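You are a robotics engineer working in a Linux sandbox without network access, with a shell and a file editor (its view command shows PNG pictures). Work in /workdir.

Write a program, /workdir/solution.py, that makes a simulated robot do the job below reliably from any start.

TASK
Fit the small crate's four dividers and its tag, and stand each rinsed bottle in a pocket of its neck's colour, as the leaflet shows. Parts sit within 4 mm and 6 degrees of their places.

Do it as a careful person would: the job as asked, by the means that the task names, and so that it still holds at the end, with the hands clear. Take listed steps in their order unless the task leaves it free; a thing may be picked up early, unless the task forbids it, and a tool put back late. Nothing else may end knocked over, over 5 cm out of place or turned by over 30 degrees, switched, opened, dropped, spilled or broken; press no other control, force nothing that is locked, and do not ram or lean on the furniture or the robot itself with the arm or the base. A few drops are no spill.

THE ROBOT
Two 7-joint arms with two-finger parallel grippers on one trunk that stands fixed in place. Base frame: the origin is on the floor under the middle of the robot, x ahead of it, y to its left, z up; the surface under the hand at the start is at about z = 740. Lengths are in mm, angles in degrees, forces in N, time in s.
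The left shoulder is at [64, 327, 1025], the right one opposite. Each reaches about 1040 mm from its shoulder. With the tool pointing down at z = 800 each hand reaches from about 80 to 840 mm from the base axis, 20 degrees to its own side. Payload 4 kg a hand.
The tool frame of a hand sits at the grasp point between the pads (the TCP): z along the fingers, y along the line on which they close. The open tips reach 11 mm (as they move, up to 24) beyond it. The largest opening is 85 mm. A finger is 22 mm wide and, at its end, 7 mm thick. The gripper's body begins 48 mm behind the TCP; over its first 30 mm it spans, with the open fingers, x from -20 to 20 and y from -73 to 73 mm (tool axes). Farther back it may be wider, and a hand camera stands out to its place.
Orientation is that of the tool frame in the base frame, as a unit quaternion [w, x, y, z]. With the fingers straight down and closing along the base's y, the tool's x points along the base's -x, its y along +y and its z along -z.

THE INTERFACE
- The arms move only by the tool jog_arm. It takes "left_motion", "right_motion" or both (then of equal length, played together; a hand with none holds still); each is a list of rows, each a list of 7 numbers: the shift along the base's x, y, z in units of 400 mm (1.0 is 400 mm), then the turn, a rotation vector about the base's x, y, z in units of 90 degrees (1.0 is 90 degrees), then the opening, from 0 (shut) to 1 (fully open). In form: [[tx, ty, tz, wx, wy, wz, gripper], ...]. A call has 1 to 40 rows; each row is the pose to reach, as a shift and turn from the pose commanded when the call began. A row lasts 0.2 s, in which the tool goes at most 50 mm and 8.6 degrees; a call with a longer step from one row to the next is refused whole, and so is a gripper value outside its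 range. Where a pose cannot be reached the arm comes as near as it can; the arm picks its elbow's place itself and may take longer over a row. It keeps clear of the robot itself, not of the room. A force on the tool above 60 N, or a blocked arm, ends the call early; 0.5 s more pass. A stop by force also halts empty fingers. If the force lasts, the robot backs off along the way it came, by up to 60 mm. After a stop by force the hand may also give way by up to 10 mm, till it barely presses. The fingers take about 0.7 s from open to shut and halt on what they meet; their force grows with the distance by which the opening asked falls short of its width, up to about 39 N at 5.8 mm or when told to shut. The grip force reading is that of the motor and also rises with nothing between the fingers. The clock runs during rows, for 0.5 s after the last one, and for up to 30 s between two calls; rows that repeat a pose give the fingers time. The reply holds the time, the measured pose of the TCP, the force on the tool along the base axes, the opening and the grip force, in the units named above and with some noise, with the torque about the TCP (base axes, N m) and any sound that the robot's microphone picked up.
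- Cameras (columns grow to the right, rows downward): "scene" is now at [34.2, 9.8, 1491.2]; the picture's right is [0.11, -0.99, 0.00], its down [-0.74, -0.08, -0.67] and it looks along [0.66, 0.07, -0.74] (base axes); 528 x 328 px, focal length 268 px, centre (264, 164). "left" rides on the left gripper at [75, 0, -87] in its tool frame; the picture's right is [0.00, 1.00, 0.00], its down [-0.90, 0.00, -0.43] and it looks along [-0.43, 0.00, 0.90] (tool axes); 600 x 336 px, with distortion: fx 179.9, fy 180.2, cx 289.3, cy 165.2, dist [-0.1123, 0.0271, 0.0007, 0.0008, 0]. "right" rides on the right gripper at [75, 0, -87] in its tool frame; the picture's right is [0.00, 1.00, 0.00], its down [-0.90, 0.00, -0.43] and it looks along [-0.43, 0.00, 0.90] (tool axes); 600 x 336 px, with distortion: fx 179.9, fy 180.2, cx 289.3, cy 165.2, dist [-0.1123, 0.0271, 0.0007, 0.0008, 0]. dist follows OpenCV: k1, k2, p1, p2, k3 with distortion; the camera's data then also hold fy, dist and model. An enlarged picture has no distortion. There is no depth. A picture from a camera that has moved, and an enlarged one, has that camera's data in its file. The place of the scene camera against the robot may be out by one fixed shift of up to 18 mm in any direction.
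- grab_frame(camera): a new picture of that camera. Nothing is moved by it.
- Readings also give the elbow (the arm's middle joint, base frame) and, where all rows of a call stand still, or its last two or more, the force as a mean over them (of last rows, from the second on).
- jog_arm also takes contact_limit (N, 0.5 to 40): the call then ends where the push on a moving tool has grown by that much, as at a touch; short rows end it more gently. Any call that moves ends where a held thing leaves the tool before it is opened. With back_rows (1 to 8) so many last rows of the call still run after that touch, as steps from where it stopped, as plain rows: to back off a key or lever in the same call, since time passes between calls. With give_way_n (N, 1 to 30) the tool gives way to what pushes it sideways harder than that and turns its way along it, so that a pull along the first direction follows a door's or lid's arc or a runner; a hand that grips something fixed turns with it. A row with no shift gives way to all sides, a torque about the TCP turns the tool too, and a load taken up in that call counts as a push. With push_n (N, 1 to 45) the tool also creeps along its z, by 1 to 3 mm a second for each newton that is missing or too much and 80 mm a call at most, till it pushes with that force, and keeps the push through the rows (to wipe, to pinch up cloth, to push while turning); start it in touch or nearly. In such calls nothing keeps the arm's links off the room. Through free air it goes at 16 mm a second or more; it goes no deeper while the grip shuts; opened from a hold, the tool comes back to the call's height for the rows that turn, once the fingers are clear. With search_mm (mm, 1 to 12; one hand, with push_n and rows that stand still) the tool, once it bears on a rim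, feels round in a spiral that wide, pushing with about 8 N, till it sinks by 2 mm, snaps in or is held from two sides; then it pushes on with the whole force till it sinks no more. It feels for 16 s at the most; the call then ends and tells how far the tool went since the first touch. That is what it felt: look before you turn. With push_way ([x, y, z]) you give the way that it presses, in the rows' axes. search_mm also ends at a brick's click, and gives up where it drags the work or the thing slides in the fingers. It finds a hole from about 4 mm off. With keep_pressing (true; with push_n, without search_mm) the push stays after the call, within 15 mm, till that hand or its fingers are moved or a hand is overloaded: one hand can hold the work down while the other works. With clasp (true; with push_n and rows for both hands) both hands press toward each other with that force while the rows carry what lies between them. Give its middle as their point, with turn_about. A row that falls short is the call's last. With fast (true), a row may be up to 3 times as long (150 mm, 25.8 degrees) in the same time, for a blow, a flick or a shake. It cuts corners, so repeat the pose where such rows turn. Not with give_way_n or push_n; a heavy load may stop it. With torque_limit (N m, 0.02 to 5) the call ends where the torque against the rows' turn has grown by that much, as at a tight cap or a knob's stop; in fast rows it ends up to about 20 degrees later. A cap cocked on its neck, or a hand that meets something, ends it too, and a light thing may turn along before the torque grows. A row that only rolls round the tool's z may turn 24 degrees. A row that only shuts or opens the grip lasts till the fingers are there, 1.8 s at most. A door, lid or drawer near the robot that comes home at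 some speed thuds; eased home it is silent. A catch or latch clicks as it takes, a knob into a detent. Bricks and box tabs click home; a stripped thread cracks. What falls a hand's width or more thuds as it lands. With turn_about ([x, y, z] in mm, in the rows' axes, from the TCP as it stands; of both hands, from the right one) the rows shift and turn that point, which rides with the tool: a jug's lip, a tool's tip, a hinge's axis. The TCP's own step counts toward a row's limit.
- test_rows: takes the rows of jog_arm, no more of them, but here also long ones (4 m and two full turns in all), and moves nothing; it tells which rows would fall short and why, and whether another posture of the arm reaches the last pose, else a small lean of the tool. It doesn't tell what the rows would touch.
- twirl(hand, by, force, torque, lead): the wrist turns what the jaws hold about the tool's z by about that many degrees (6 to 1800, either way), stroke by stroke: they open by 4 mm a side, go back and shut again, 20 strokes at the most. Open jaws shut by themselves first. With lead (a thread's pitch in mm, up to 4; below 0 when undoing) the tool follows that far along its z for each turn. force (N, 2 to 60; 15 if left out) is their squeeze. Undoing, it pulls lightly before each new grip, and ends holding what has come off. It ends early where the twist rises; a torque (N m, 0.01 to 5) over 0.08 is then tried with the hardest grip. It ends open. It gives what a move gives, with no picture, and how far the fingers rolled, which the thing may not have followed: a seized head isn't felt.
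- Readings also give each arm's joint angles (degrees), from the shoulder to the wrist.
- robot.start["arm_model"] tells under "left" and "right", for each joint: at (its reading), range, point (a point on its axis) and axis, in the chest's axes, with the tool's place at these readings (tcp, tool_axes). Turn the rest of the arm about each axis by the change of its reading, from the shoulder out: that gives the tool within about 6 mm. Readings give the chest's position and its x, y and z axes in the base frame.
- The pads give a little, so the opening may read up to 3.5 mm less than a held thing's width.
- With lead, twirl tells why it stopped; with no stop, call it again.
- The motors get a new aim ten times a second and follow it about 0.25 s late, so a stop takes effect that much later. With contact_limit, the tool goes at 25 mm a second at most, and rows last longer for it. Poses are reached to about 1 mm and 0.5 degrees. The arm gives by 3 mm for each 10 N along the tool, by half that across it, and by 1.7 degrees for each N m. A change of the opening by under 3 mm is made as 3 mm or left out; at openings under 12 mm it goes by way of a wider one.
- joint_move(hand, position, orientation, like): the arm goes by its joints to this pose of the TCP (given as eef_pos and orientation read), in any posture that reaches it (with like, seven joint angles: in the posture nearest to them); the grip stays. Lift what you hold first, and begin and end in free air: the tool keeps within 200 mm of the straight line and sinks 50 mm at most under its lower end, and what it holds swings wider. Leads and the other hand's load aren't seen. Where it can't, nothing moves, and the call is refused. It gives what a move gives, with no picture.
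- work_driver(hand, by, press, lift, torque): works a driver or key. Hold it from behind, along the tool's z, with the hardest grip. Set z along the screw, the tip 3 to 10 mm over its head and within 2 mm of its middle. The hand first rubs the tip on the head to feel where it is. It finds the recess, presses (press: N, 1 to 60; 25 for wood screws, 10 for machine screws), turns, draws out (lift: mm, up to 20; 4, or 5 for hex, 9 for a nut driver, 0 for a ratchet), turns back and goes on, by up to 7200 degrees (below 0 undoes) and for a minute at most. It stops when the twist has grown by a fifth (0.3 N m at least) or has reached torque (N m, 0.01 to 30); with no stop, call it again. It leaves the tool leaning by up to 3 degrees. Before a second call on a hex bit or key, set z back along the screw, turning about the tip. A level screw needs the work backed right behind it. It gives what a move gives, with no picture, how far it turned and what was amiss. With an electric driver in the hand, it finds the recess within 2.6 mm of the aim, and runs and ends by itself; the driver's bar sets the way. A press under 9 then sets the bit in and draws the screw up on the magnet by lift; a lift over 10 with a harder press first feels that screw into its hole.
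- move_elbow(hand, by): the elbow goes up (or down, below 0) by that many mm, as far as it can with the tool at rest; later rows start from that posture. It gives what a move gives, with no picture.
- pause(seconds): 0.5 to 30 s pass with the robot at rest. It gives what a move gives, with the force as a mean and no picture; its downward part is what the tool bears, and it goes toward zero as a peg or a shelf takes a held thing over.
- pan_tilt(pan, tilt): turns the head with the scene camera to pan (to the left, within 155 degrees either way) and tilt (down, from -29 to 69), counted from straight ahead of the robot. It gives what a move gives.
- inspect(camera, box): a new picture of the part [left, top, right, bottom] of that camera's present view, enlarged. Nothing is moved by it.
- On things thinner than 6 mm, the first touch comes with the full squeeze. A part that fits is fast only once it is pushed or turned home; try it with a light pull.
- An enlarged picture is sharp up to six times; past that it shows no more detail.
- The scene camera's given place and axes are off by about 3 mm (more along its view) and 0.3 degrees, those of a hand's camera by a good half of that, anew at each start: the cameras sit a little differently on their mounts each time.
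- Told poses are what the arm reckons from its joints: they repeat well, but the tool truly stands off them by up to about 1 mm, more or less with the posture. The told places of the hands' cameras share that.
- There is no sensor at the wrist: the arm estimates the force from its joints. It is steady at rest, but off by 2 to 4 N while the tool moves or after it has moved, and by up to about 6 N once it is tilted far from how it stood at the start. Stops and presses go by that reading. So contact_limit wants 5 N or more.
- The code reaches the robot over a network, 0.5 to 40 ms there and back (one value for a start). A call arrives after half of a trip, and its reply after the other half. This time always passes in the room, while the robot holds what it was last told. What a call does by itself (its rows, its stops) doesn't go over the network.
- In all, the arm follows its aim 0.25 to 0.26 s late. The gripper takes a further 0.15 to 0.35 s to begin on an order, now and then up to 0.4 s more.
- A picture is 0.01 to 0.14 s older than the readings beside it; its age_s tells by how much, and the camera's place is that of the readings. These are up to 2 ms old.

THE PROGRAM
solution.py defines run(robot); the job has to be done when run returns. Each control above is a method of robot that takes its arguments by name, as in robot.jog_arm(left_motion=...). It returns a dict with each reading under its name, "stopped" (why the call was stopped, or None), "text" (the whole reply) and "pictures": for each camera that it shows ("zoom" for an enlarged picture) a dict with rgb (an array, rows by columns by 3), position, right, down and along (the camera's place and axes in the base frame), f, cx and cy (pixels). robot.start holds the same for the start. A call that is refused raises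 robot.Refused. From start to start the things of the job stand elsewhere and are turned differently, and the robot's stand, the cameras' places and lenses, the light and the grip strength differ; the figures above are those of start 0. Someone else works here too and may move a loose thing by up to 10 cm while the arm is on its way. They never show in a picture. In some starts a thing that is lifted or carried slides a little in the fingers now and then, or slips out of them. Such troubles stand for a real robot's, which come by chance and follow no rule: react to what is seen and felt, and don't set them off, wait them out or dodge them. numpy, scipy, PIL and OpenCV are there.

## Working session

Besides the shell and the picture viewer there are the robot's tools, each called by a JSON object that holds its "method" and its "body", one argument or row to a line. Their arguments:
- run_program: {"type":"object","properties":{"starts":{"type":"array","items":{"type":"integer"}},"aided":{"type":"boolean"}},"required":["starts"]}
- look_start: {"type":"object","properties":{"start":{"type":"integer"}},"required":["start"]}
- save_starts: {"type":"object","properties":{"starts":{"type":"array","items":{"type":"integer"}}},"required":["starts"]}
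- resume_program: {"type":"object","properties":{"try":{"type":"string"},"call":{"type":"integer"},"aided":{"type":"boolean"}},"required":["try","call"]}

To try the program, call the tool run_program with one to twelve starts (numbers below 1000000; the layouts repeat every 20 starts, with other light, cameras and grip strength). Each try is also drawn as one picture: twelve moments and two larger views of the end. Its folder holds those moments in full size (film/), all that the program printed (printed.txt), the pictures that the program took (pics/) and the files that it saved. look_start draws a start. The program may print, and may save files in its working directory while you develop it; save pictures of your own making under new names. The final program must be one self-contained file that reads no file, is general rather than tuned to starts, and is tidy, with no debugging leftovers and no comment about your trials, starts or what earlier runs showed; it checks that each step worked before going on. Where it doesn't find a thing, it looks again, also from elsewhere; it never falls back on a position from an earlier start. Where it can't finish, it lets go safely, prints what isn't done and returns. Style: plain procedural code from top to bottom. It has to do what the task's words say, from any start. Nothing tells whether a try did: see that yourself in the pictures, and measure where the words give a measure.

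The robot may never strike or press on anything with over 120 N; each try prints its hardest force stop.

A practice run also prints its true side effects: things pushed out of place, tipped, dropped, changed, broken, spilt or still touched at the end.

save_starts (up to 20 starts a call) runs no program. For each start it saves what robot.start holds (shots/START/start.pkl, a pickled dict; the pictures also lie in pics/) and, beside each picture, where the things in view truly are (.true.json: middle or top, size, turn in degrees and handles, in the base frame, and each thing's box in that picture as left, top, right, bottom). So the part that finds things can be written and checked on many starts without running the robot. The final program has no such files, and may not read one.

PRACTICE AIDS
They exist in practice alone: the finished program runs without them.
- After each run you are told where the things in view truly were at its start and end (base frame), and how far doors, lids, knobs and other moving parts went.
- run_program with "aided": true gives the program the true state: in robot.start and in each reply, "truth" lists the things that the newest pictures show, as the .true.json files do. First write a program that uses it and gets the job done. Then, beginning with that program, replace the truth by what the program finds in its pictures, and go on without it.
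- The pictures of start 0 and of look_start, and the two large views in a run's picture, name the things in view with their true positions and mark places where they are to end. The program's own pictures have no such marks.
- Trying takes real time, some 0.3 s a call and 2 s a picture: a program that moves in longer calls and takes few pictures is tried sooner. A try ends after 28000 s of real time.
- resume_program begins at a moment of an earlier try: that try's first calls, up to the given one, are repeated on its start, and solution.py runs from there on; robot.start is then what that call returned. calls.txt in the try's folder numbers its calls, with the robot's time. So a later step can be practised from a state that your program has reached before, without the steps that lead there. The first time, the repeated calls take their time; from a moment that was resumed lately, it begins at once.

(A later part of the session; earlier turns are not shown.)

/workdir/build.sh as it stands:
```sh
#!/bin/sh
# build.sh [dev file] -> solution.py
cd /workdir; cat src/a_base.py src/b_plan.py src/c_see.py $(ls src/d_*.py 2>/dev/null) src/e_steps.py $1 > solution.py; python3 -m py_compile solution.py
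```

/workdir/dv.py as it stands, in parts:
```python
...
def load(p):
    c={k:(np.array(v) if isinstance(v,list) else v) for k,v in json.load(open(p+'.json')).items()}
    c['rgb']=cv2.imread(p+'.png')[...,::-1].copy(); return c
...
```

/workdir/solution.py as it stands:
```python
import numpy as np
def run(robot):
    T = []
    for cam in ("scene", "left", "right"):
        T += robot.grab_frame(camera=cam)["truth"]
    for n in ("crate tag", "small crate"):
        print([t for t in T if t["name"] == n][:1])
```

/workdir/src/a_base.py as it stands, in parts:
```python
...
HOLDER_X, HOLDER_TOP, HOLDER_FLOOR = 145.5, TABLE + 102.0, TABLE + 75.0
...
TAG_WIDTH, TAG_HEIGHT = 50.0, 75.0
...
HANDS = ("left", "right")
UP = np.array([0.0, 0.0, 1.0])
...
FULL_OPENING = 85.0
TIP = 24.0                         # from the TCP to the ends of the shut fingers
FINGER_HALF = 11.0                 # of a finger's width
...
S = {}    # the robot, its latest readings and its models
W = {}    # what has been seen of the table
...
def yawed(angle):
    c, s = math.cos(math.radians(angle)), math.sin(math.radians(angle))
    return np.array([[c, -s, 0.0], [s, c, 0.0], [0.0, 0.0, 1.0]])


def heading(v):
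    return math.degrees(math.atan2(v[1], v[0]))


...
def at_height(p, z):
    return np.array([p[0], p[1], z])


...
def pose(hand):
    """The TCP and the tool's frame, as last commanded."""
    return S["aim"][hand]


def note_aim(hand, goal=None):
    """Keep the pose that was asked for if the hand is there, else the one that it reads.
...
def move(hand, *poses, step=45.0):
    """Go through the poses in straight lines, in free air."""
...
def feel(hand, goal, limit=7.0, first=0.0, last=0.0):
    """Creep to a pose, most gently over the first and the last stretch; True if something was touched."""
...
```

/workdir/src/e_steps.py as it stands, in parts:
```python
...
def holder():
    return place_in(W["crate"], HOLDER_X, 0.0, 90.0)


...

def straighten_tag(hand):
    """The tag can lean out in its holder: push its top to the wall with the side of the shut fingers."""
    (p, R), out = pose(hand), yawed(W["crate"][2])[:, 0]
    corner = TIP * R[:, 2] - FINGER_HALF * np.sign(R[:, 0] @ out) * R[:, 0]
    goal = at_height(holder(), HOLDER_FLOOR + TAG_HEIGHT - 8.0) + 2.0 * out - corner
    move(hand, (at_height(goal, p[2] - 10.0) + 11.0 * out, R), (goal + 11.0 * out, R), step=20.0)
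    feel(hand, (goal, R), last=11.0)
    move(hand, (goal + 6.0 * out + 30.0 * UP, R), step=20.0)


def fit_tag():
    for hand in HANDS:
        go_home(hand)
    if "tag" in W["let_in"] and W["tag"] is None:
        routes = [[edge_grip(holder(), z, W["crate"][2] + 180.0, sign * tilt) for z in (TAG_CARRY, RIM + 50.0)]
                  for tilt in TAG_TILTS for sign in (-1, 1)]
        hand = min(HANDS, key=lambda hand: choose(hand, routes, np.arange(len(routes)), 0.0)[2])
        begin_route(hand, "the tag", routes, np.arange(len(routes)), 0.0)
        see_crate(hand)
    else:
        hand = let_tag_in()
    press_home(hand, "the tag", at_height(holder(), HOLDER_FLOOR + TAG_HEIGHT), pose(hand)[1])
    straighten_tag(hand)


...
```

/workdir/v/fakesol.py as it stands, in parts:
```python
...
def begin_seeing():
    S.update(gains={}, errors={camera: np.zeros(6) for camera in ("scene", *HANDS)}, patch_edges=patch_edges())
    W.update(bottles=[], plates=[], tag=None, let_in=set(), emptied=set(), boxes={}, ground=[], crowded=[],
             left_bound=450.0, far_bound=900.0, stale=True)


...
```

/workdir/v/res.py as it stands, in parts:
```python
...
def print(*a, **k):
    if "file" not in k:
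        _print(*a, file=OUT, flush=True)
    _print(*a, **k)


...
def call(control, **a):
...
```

{"method": "resume_program", "body": {
  "try": "030_start256",
  "call": 590,
  "aided": true
}}

```text
start 256: the program ran to its end; ended at 839 s after 3 calls; force stops 0; side effects: none; picture: runs/033_start256/film.png
truly, at the start (base frame, mm): small crate middle [630.0, 214.0, 800.0], turned 79.0 degrees; long divider middle [380.0, 102.0, 803.0], turned -91.0 degrees; short divider middle [347.0, 183.0, 803.0], turned -91.0 degrees; short divider middle [344.0, 23.0, 803.0], turned -91.0 degrees; short divider middle [313.0, 184.0, 803.0], turned -91.0 degrees; crate tag middle [310.0, 24.0, 785.0], turned -91.0 degrees; green-necked bottle middle [478.0, -245.0, 772.0], turned 86.0 degrees; green-necked bottle middle [443.0, 102.0, 854.0], turned 95.0 degrees; orange-necked bottle middle [467.0, -397.0, 772.0], turned -94.0 degrees; orange-necked bottle middle [403.0, 461.0, 854.0], turned -155.0 degrees; pink-necked bottle middle [492.0, -170.0, 772.0], turned 86.0 degrees; pink-necked bottle middle [558.0, 445.0, 854.0], turned 57.0 degrees; purple-necked bottle middle [480.0, -321.0, 772.0], turned 86.0 degrees; purple-necked bottle middle [342.0, 365.0, 854.0], turned 126.0 degrees; divider rack middle [346.0, 103.0, 753.0], turned -91.0 degrees; small tub middle [479.0, -283.0, 775.0], turned -94.0 degrees
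truly, at the end (base frame, mm): small crate middle [630.0, 214.0, 800.0], turned 79.0 degrees; long divider middle [629.0, 210.0, 801.0], turned -101.0 degrees; short divider middle [630.0, 209.0, 801.0], turned -11.0 degrees; short divider middle [616.0, 142.0, 801.0], turned -11.0 degrees; short divider middle [643.0, 277.0, 801.0], turned -11.0 degrees; crate tag middle [659.0, 356.0, 852.0], turned 169.0 degrees; green-necked bottle middle [577.0, 116.0, 860.0], turned -23.0 degrees; green-necked bottle middle [644.0, 100.0, 860.0], turned 104.0 degrees; orange-necked bottle middle [589.0, 182.0, 860.0], turned 172.0 degrees; orange-necked bottle middle [658.0, 169.0, 860.0], turned 117.0 degrees; pink-necked bottle middle [603.0, 249.0, 860.0], turned 151.0 degrees; pink-necked bottle middle [671.0, 236.0, 860.0], turned -15.0 degrees; purple-necked bottle middle [616.0, 318.0, 860.0], turned 129.0 degrees; purple-necked bottle middle [685.0, 305.0, 860.0], turned -143.0 degrees
[{'name': 'crate tag', 'centre': [659.0, 356.0, 852.0], 'size': [50.0, 3.0, 75.0], 'yaw': 169.0, 'tilt': 5, 'foot_top_z': [815.0, 890.0]}]
[{'name': 'small crate', 'centre': [630.0, 214.0, 800.0], 'size': [297.0, 164.0, 120.0], 'yaw': 79.0, 'tilt': 0, 'foot_top_z': [740.0, 860.0]}]
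```

{"method": "resume_program", "body": {
  "try": "030_start259",
  "call": 575,
  "aided": true
}}

```text
start 259: the program ran to its end; ended at 805 s after 3 calls; force stops 0; side effects: none; picture: runs/034_start259/film.png
truly, at the start (base frame, mm): small crate middle [617.0, 112.0, 800.0], turned -90.0 degrees; long divider middle [481.0, 108.0, 803.0], turned -97.0 degrees; short divider middle [457.0, 192.0, 803.0], turned -97.0 degrees; short divider middle [438.0, 33.0, 803.0], turned -97.0 degrees; short divider middle [423.0, 196.0, 803.0], turned -97.0 degrees; crate tag middle [404.0, 37.0, 785.0], turned -97.0 degrees; green-necked bottle middle [608.0, -249.0, 772.0], turned 90.0 degrees; green-necked bottle middle [661.0, 328.0, 854.0], turned 139.0 degrees; orange-necked bottle middle [608.0, -401.0, 772.0], turned -90.0 degrees; orange-necked bottle middle [484.0, 361.0, 854.0], turned 1.0 degrees; pink-necked bottle middle [616.0, -173.0, 772.0], turned 90.0 degrees; pink-necked bottle middle [648.0, 518.0, 854.0], turned -166.0 degrees; purple-necked bottle middle [616.0, -325.0, 772.0], turned 90.0 degrees; purple-necked bottle middle [496.0, 477.0, 854.0], turned 163.0 degrees; divider rack middle [447.0, 112.0, 753.0], turned -97.0 degrees; small tub middle [612.0, -287.0, 775.0], turned -90.0 degrees
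truly, at the end (base frame, mm): small crate middle [617.0, 112.0, 800.0], turned -91.0 degrees; long divider middle [617.0, 116.0, 801.0], turned -91.0 degrees; short divider middle [617.0, 47.0, 801.0], turned -1.0 degrees; short divider middle [618.0, 185.0, 801.0], turned 179.0 degrees; short divider middle [617.0, 116.0, 801.0], turned 180.0 degrees; crate tag middle [615.0, -31.0, 852.0], turned 179.0 degrees; green-necked bottle middle [583.0, 218.0, 860.0], turned -12.0 degrees; green-necked bottle middle [655.0, 219.0, 860.0], turned 129.0 degrees; orange-necked bottle middle [582.0, 147.0, 860.0], turned 94.0 degrees; orange-necked bottle middle [652.0, 150.0, 860.0], turned -44.0 degrees; pink-necked bottle middle [581.0, 82.0, 860.0], turned 159.0 degrees; pink-necked bottle middle [650.0, 84.0, 860.0], turned 34.0 degrees; purple-necked bottle middle [581.0, 14.0, 860.0], turned 124.0 degrees; purple-necked bottle middle [651.0, 12.0, 860.0], turned 91.0 degrees
[{'name': 'crate tag', 'centre': [615.0, -31.0, 852.0], 'size': [50.0, 3.0, 75.0], 'yaw': 179.0, 'tilt': 0, 'foot_top_z': [815.0, 890.0]}]
[{'name': 'small crate', 'centre': [617.0, 112.0, 800.0], 'size': [297.0, 164.0, 120.0], 'yaw': -91.0, 'tilt': 0, 'foot_top_z': [740.0, 860.0]}]
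```

```bash
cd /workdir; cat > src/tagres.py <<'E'


# ======== development: resume after the tag was pressed ========
import pickle
np.set_printoptions(precision=1, suppress=True, linewidth=220)


def truth(hand):
    T = call("grab_frame", camera=hand)["truth"] + call("grab_frame", camera="scene")["truth"]
    t = [x for x in T if x["name"] == "crate tag"][0]; c = [x for x in T if x["name"] == "small crate"][0]
    return t, c


def tag_truth(what, hand):
    call("pause", seconds=0.6)
    t, c = truth(hand)
    ax = yawed(c["yaw"]); mid = np.array([*c["centre"][:2], 0.0]) - 4.5 * ax[:, 0]
    print(what, "tag", (np.array(t["centre"]) - mid) @ ax, "tilt", t["tilt"], "tool", (np.array(S["now"][hand + "_eef_pos"]) - mid) @ ax,
          "F", np.array(S["now"][hand + "_contact_force"]) @ ax, "belief off", (at_height(W["crate"], 0) - mid) @ ax)


def restore(robot):
    s0 = pickle.load(open("/workdir/shots/0/start.pkl", "rb"))
    st = pickle.load(open("/workdir/runs/031_start256/state.pkl", "rb"))
    S.update(robot=robot, now=robot.start, load=dict.fromkeys(HANDS), grip=dict.fromkeys(HANDS, FULL_OPENING), arm=st["arm"], aim={})
    begin_seeing(); W.update(st["world"]); S.update(errors=st["errors"], gains=st["gains"])
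    hand = min(HANDS, key=lambda h: robot.start[h + "_eef_pos"][2])
    S["grip"][hand] = 0.0
    for h in HANDS: note_aim(h)
    p, R = pose(hand)
    yaw = heading(-R[:, 2])
    W["crate"] = np.array([*(p + at_height(TIP * R[:, 2], 0.0) - HOLDER_X * yawed(yaw)[:, 0])[:2], yaw])
    return hand
E
cat > v/body.py <<'E'


def run(robot):
    hand = restore(robot)
    print(W["crate"])
    tag_truth("pressed", hand)
    (p, R), out = pose(hand), yawed(W["crate"][2])[:, 0]
    corner = TIP * R[:, 2] - FINGER_HALF * np.sign(R[:, 0] @ out) * R[:, 0]
    goal = at_height(holder(), HOLDER_FLOOR + TAG_HEIGHT - 8.0) + 2.0 * out - corner
    move(hand, (at_height(goal, p[2] - 10.0) + 11.0 * out, R), (goal + 11.0 * out, R), step=20.0)
    tag_truth("beside", hand)
    feel(hand, (goal, R), last=11.0)
    tag_truth("pushed", hand)
    move(hand, (goal + 6.0 * out + 30.0 * UP, R), step=20.0)
    tag_truth("left", hand)
E
cat src/tagres.py v/body.py > v/res.py; ./build.sh v/res.py; grep -n "^def move" -A22 solution.py; grep -n "^def send" -A32 solution.py; grep -n "^def go_home" -A22 solution.py
```

```text
212:def move(hand, *poses, step=45.0):
213-    """Go through the poses in straight lines, in free air."""
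214-    for goal in poses:
215-        if np.allclose(pose(hand)[0], goal[0], atol=0.05) and np.allclose(pose(hand)[1], goal[1], atol=1e-3):
216-            continue
217-        path = eased(pose(hand), goal, step)
218-        for first in range(0, len(path), 22):
219-            stopped = send(hand, path[first:first + 22])
220-            if stopped:
221-                raise Setback(stopped)
222-        if np.linalg.norm(pose(hand)[0] - goal[0]) > 12.0:
223-            raise Setback(f"the {hand} hand fell short")
224-
225-
226-def feel(hand, goal, limit=7.0, first=0.0, last=0.0):
227-    """Creep to a pose, most gently over the first and the last stretch; True if something was touched."""
228-    p, R = pose(hand)
229-    length, runs = max(np.linalg.norm(goal[0] - p), 0.1), [0.0]
230-    while runs[-1] < length:
231-        quick = min(20.0, length - last - runs[-1]) if runs[-1] >= first else 0.0
232-        runs.append(min(length, runs[-1] + max(2.5, quick)))
233-    turn = turn_between(R, goal[1])
234-    path = [(p + f * (goal[0] - p), turn_by(f * turn) @ R) for f in np.array(runs[1:]) / length]
194:def send(hand, path, **options):
195-    """Run poses as rows of one call and return why it stopped, if it did."""
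196-    p0, R0 = pose(hand)
197-    grip = S["grip"][hand] / FULL_OPENING
198-    rows = [[float(v) for v in (*(p - p0) / 400.0, *turn_between(R0, R) / 90.0, grip)] for p, R in path]
199-    stopped = call("jog_arm", **{hand + "_motion": rows}, **options)["stopped"]
200-    note_aim(hand, None if stopped else path[-1])
201-    return stopped
202-
203-
204-def eased(a, b, step):
205-    """The poses of a straight move from a to b that starts and ends gently."""
206-    turn = turn_between(a[1], b[1])
207-    count = math.ceil(max(np.linalg.norm(b[0] - a[0]) / step, np.linalg.norm(turn) / (step / 5.6), 1e-6)) + 2
208-    speed = np.minimum(np.minimum(np.arange(1, count + 1), np.arange(count, 0, -1)), 3)
209-    return [(a[0] + f * (b[0] - a[0]), turn_by(f * turn) @ a[1]) for f in np.cumsum(speed) / speed.sum()]
210-
211-
212-def move(hand, *poses, step=45.0):
213-    """Go through the poses in straight lines, in free air."""
214-    for goal in poses:
215-        if np.allclose(pose(hand)[0], goal[0], atol=0.05) and np.allclose(pose(hand)[1], goal[1], atol=1e-3):
216-            continue
217-        path = eased(pose(hand), goal, step)
218-        for first in range(0, len(path), 22):
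219-            stopped = send(hand, path[first:first + 22])
220-            if stopped:
221-                raise Setback(stopped)
222-        if np.linalg.norm(pose(hand)[0] - goal[0]) > 12.0:
223-            raise Setback(f"the {hand} hand fell short")
224-
225-
226-def feel(hand, goal, limit=7.0, first=0.0, last=0.0):
489:def go_home(hand):
490-    if abs(joints(hand) - HOME).max() > 25.0 or np.linalg.norm(pose(hand)[0] - forward(hand, HOME)[0][0]) > 10.0:
491-        rise(hand)
492-        if joints(hand)[1] < -25.0:        # the upper arm leans out: raise it before it swings round
493-            swing(hand, joints(hand) + (HOME - joints(hand)) * [0.25, 0.85, 0.25, 0.25, 0.25, 0.25, 0.25])
494-        swing(hand, HOME)
495-
496-
497-def begin_route(hand, what, routes, costs, width, spare=None):
498-    """Choose among the routes, bring the hand to the first pose of the best and return its number."""
499-    rise(hand)
500-    best, posture, _ = choose(hand, routes, costs, width, spare)
501-    if best is None:
502-        W["crowded"] = np.array([p[:2] for p, _ in routes[0] if p[2] < CLUTTER_TOP]).reshape(-1, 2)
503-        raise Setback(f"the {hand} hand has no clear way to {what}")
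504-    if swing_cost(hand, joints(hand), posture[None])[0] > 15.0 + swing_cost(hand, HOME, posture[None])[0]:
505-        swing(hand, HOME)
506-    set_grip(hand, width)
507-    swing(hand, posture)
508-    move(hand, routes[best][0])
509-    return best
510-
511-
```

{"method": "resume_program", "body": {
  "try": "030_start256",
  "call": 584,
  "aided": true
}}

```text
start 256: the program ran to its end; ended at 836 s after 16 calls; force stops 0; side effects: none; picture: runs/035_start256/film.png
truly, at the start (base frame, mm): small crate middle [630.0, 214.0, 800.0], turned 79.0 degrees; long divider middle [380.0, 102.0, 803.0], turned -91.0 degrees; short divider middle [347.0, 183.0, 803.0], turned -91.0 degrees; short divider middle [344.0, 23.0, 803.0], turned -91.0 degrees; short divider middle [313.0, 184.0, 803.0], turned -91.0 degrees; crate tag middle [310.0, 24.0, 785.0], turned -91.0 degrees; green-necked bottle middle [478.0, -245.0, 772.0], turned 86.0 degrees; green-necked bottle middle [443.0, 102.0, 854.0], turned 95.0 degrees; orange-necked bottle middle [467.0, -397.0, 772.0], turned -94.0 degrees; orange-necked bottle middle [403.0, 461.0, 854.0], turned -155.0 degrees; pink-necked bottle middle [492.0, -170.0, 772.0], turned 86.0 degrees; pink-necked bottle middle [558.0, 445.0, 854.0], turned 57.0 degrees; purple-necked bottle middle [480.0, -321.0, 772.0], turned 86.0 degrees; purple-necked bottle middle [342.0, 365.0, 854.0], turned 126.0 degrees; divider rack middle [346.0, 103.0, 753.0], turned -91.0 degrees; small tub middle [479.0, -283.0, 775.0], turned -94.0 degrees
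truly, at the end (base frame, mm): small crate middle [630.0, 214.0, 800.0], turned 79.0 degrees; long divider middle [629.0, 210.0, 801.0], turned -101.0 degrees; short divider middle [630.0, 209.0, 801.0], turned -11.0 degrees; short divider middle [616.0, 142.0, 801.0], turned -11.0 degrees; short divider middle [643.0, 277.0, 801.0], turned -11.0 degrees; crate tag middle [659.0, 356.0, 852.0], turned 169.0 degrees; green-necked bottle middle [577.0, 116.0, 860.0], turned -23.0 degrees; green-necked bottle middle [644.0, 100.0, 860.0], turned 104.0 degrees; orange-necked bottle middle [589.0, 182.0, 860.0], turned 172.0 degrees; orange-necked bottle middle [658.0, 169.0, 860.0], turned 117.0 degrees; pink-necked bottle middle [603.0, 249.0, 860.0], turned 151.0 degrees; pink-necked bottle middle [671.0, 236.0, 860.0], turned -15.0 degrees; purple-necked bottle middle [616.0, 318.0, 860.0], turned 129.0 degrees; purple-necked bottle middle [685.0, 305.0, 860.0], turned -143.0 degrees
[632.8 209.   80. ]
pressed tag [149.4  -1.4 852. ] tilt 5 tool [149.8  -1.3 944.3] F [-1.2 -1.5  1.2] belief off [ 0.1 -3.7  0. ]
beside tag [149.4  -1.4 852. ] tilt 5 tool [173.6  -1.  904.4] F [-0.4 -0.4  2.1] belief off [ 0.1 -3.7  0. ]
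pushed tag [145.3  -1.2 852. ] tilt 0 tool [162.4  -1.3 904.7] F [-0.1  0.2  0.5] belief off [ 0.1 -3.7  0. ]
left tag [149.4  -1.4 852. ] tilt 5 tool [168.6  -0.6 933.1] F [ 1.2 -1.   1.1] belief off [ 0.1 -3.7  0. ]
```

```bash
cd /workdir && cat > v/body.py <<'E'


def trial(hand, deep, slow):
    (p, R), out = pose(hand), yawed(W["crate"][2])[:, 0]
    corner = TIP * R[:, 2] - FINGER_HALF * np.sign(R[:, 0] @ out) * R[:, 0]
    goal = at_height(holder(), HOLDER_FLOOR + TAG_HEIGHT - 8.0) + deep * out - corner
    side = goal + (13.0 - deep) * out
    move(hand, (at_height(side, 934.0), R), (side, R), step=20.0)
    touched = feel(hand, (goal, R), last=15.0)
    tag_truth(f"deep {deep} slow {slow} touched {touched}: pushed", hand)
    if slow:
        feel(hand, (side, R), last=15.0)
        move(hand, (side + 30.0 * UP, R), step=20.0)
    else:
        move(hand, (goal + 6.0 * out + 30.0 * UP, R), step=20.0)
    tag_truth("      left", hand)


def run(robot):
    hand = restore(robot)
    for deep, slow in [(2.0, True), (2.0, False), (2.0, False), (0.5, True), (-1.0, True), (-1.0, False), (-2.5, True), (-4.0, True), (2.0, True)]:
        trial(hand, deep, slow)
E
cat src/tagres.py v/body.py > v/res.py; ./build.sh v/res.py
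```

```text
(no output)
```

{"method": "resume_program", "body": {
  "try": "030_start256",
  "call": 584,
  "aided": true
}}

```text
start 256: the program ran to its end; ended at 906 s after 96 calls; force stops 0; side effects: none; picture: runs/036_start256/film.png
truly, at the start (base frame, mm): small crate middle [630.0, 214.0, 800.0], turned 79.0 degrees; long divider middle [380.0, 102.0, 803.0], turned -91.0 degrees; short divider middle [347.0, 183.0, 803.0], turned -91.0 degrees; short divider middle [344.0, 23.0, 803.0], turned -91.0 degrees; short divider middle [313.0, 184.0, 803.0], turned -91.0 degrees; crate tag middle [310.0, 24.0, 785.0], turned -91.0 degrees; green-necked bottle middle [478.0, -245.0, 772.0], turned 86.0 degrees; green-necked bottle middle [443.0, 102.0, 854.0], turned 95.0 degrees; orange-necked bottle middle [467.0, -397.0, 772.0], turned -94.0 degrees; orange-necked bottle middle [403.0, 461.0, 854.0], turned -155.0 degrees; pink-necked bottle middle [492.0, -170.0, 772.0], turned 86.0 degrees; pink-necked bottle middle [558.0, 445.0, 854.0], turned 57.0 degrees; purple-necked bottle middle [480.0, -321.0, 772.0], turned 86.0 degrees; purple-necked bottle middle [342.0, 365.0, 854.0], turned 126.0 degrees; divider rack middle [346.0, 103.0, 753.0], turned -91.0 degrees; small tub middle [479.0, -283.0, 775.0], turned -94.0 degrees
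truly, at the end (base frame, mm): small crate middle [630.0, 214.0, 800.0], turned 79.0 degrees; long divider middle [629.0, 210.0, 801.0], turned -101.0 degrees; short divider middle [630.0, 209.0, 801.0], turned -11.0 degrees; short divider middle [616.0, 142.0, 801.0], turned -11.0 degrees; short divider middle [643.0, 277.0, 801.0], turned -11.0 degrees; crate tag middle [658.0, 352.0, 853.0], turned 169.0 degrees; green-necked bottle middle [577.0, 115.0, 860.0], turned -23.0 degrees; green-necked bottle middle [644.0, 100.0, 860.0], turned 104.0 degrees; orange-necked bottle middle [589.0, 182.0, 860.0], turned 172.0 degrees; orange-necked bottle middle [658.0, 169.0, 860.0], turned 117.0 degrees; pink-necked bottle middle [603.0, 249.0, 860.0], turned 151.0 degrees; pink-necked bottle middle [671.0, 236.0, 860.0], turned -15.0 degrees; purple-necked bottle middle [616.0, 318.0, 860.0], turned 129.0 degrees; purple-necked bottle middle [685.0, 305.0, 860.0], turned -143.0 degrees
deep 2.0 slow True touched False: pushed tag [145.3  -1.2 852. ] tilt 0 tool [162.8  -1.4 904.3] F [ 0.2 -0.1  1.1] belief off [ 0.1 -3.7  0. ]
      left tag [145.3  -1.2 852. ] tilt 0 tool [173.9  -0.8 934. ] F [-0.5 -2.1 -0.9] belief off [ 0.1 -3.7  0. ]
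deep 2.0 slow False touched False: pushed tag [145.3  -1.2 852. ] tilt 0 tool [162.6  -1.5 903.8] F [-1.8 -1.3  2.1] belief off [ 0.1 -3.7  0. ]
      left tag [145.3  -1.2 852. ] tilt 0 tool [168.5  -0.8 933.5] F [-1.3 -0.3  1.9] belief off [ 0.1 -3.7  0. ]
deep 2.0 slow False touched False: pushed tag [145.3  -1.2 852. ] tilt 0 tool [162.6  -1.4 904. ] F [ 0.3  0.2 -0.4] belief off [ 0.1 -3.7  0. ]
      left tag [145.3  -1.2 852. ] tilt 0 tool [168.3  -1.3 933.8] F [-1.4  0.2 -0.8] belief off [ 0.1 -3.7  0. ]
deep 0.5 slow True touched False: pushed tag [146.3  -1.  853. ] tilt 3 tool [161.3  -0.4 904.1] F [-0.9 -0.5  0. ] belief off [ 0.1 -3.7  0. ]
      left tag [146.3  -1.  853. ] tilt 3 tool [174.1  -0.6 934.1] F [0.6 0.8 0. ] belief off [ 0.1 -3.7  0. ]
deep -1.0 slow True touched False: pushed tag [145.3  -1.2 853. ] tilt 3 tool [160.7  -1.1 903.9] F [ 3.8 -0.1  0. ] belief off [ 0.1 -3.7  0. ]
      left tag [145.3  -1.2 853. ] tilt 3 tool [173.6  -1.  934. ] F [-1.2  0.5  0. ] belief off [ 0.1 -3.7  0. ]
deep -1.0 slow False touched False: pushed tag [145.3  -1.2 853. ] tilt 3 tool [160.8  -1.4 904.2] F [ 3.2 -2.1  1.4] belief off [ 0.1 -3.7  0. ]
      left tag [145.3  -1.2 853. ] tilt 3 tool [164.7  -1.2 933.3] F [ 0.8 -2.   0.4] belief off [ 0.1 -3.7  0. ]
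deep -2.5 slow True touched False: pushed tag [145.5  -2.1 853. ] tilt 3 tool [160.7  -1.1 903.7] F [ 4.9 -0.3  0.8] belief off [ 0.1 -3.7  0. ]
      left tag [145.3  -1.2 853. ] tilt 3 tool [173.3  -0.9 934.1] F [-0.7  1.8 -0.5] belief off [ 0.1 -3.7  0. ]
deep -4.0 slow True touched False: pushed tag [145.3  -1.2 853. ] tilt 3 tool [160.9  -1.  904.2] F [ 4.8 -0.3  0.6] belief off [ 0.1 -3.7  0. ]
      left tag [145.3  -1.2 853. ] tilt 3 tool [173.5  -0.1 933.5] F [-0.2 -1.8  0.1] belief off [ 0.1 -3.7  0. ]
deep 2.0 slow True touched False: pushed tag [145.3  -1.2 853. ] tilt 3 tool [162.9  -0.5 904. ] F [-0.7 -0.4  1.3] belief off [ 0.1 -3.7  0. ]
      left tag [145.3  -1.2 853. ] tilt 3 tool [173.2  -0.8 933.5] F [-1.2 -1.3  1.4] belief off [ 0.1 -3.7  0. ]
```

```bash
cd /workdir && cp -r src src_bak10 && python3 - <<'E'
s=open('src/e_steps.py').read()
a=s.index('def straighten_tag(hand):'); b=s.index('def fit_tag():')
new='''def straighten_tag(hand):
    """The tag can lean out in its holder: push its top in with the side of the shut fingers, to rest on the wall."""
    (p, R), out = pose(hand), yawed(W["crate"][2])[:, 0]
    corner = TIP * R[:, 2] - FINGER_HALF * np.sign(R[:, 0] @ out) * R[:, 0]
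    goal = at_height(holder(), HOLDER_FLOOR + TAG_HEIGHT - 8.0) - 1.5 * out - corner
    beside = goal + 14.5 * out
    move(hand, (at_height(beside, p[2] - 10.0), R), (beside, R), step=20.0)
    for end in (goal, beside):
        feel(hand, (end, R), last=15.0)
    move(hand, (beside + 30.0 * UP, R), step=20.0)


'''
open('src/e_steps.py','w').write(s[:a]+new+s[b:])
E
./build.sh && diff sol_029.py solution.py; awk 'length>120' solution.py | wc -l; cp solution.py sol_037.py
```

```text
1757c1757
<     """The tag can lean out in its holder: push its top to the wall with the side of the shut fingers."""
---
>     """The tag can lean out in its holder: push its top in with the side of the shut fingers, to rest on the wall."""
1760,1763c1760,1765
<     goal = at_height(holder(), HOLDER_FLOOR + TAG_HEIGHT - 8.0) + 2.0 * out - corner
<     move(hand, (at_height(goal, p[2] - 10.0) + 11.0 * out, R), (goal + 11.0 * out, R), step=20.0)
<     feel(hand, (goal, R), last=11.0)
<     move(hand, (goal + 6.0 * out + 30.0 * UP, R), step=20.0)
---
>     goal = at_height(holder(), HOLDER_FLOOR + TAG_HEIGHT - 8.0) - 1.5 * out - corner
>     beside = goal + 14.5 * out
>     move(hand, (at_height(beside, p[2] - 10.0), R), (beside, R), step=20.0)
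>     for end in (goal, beside):
>         feel(hand, (end, R), last=15.0)
>     move(hand, (beside + 30.0 * UP, R), step=20.0)
0
```

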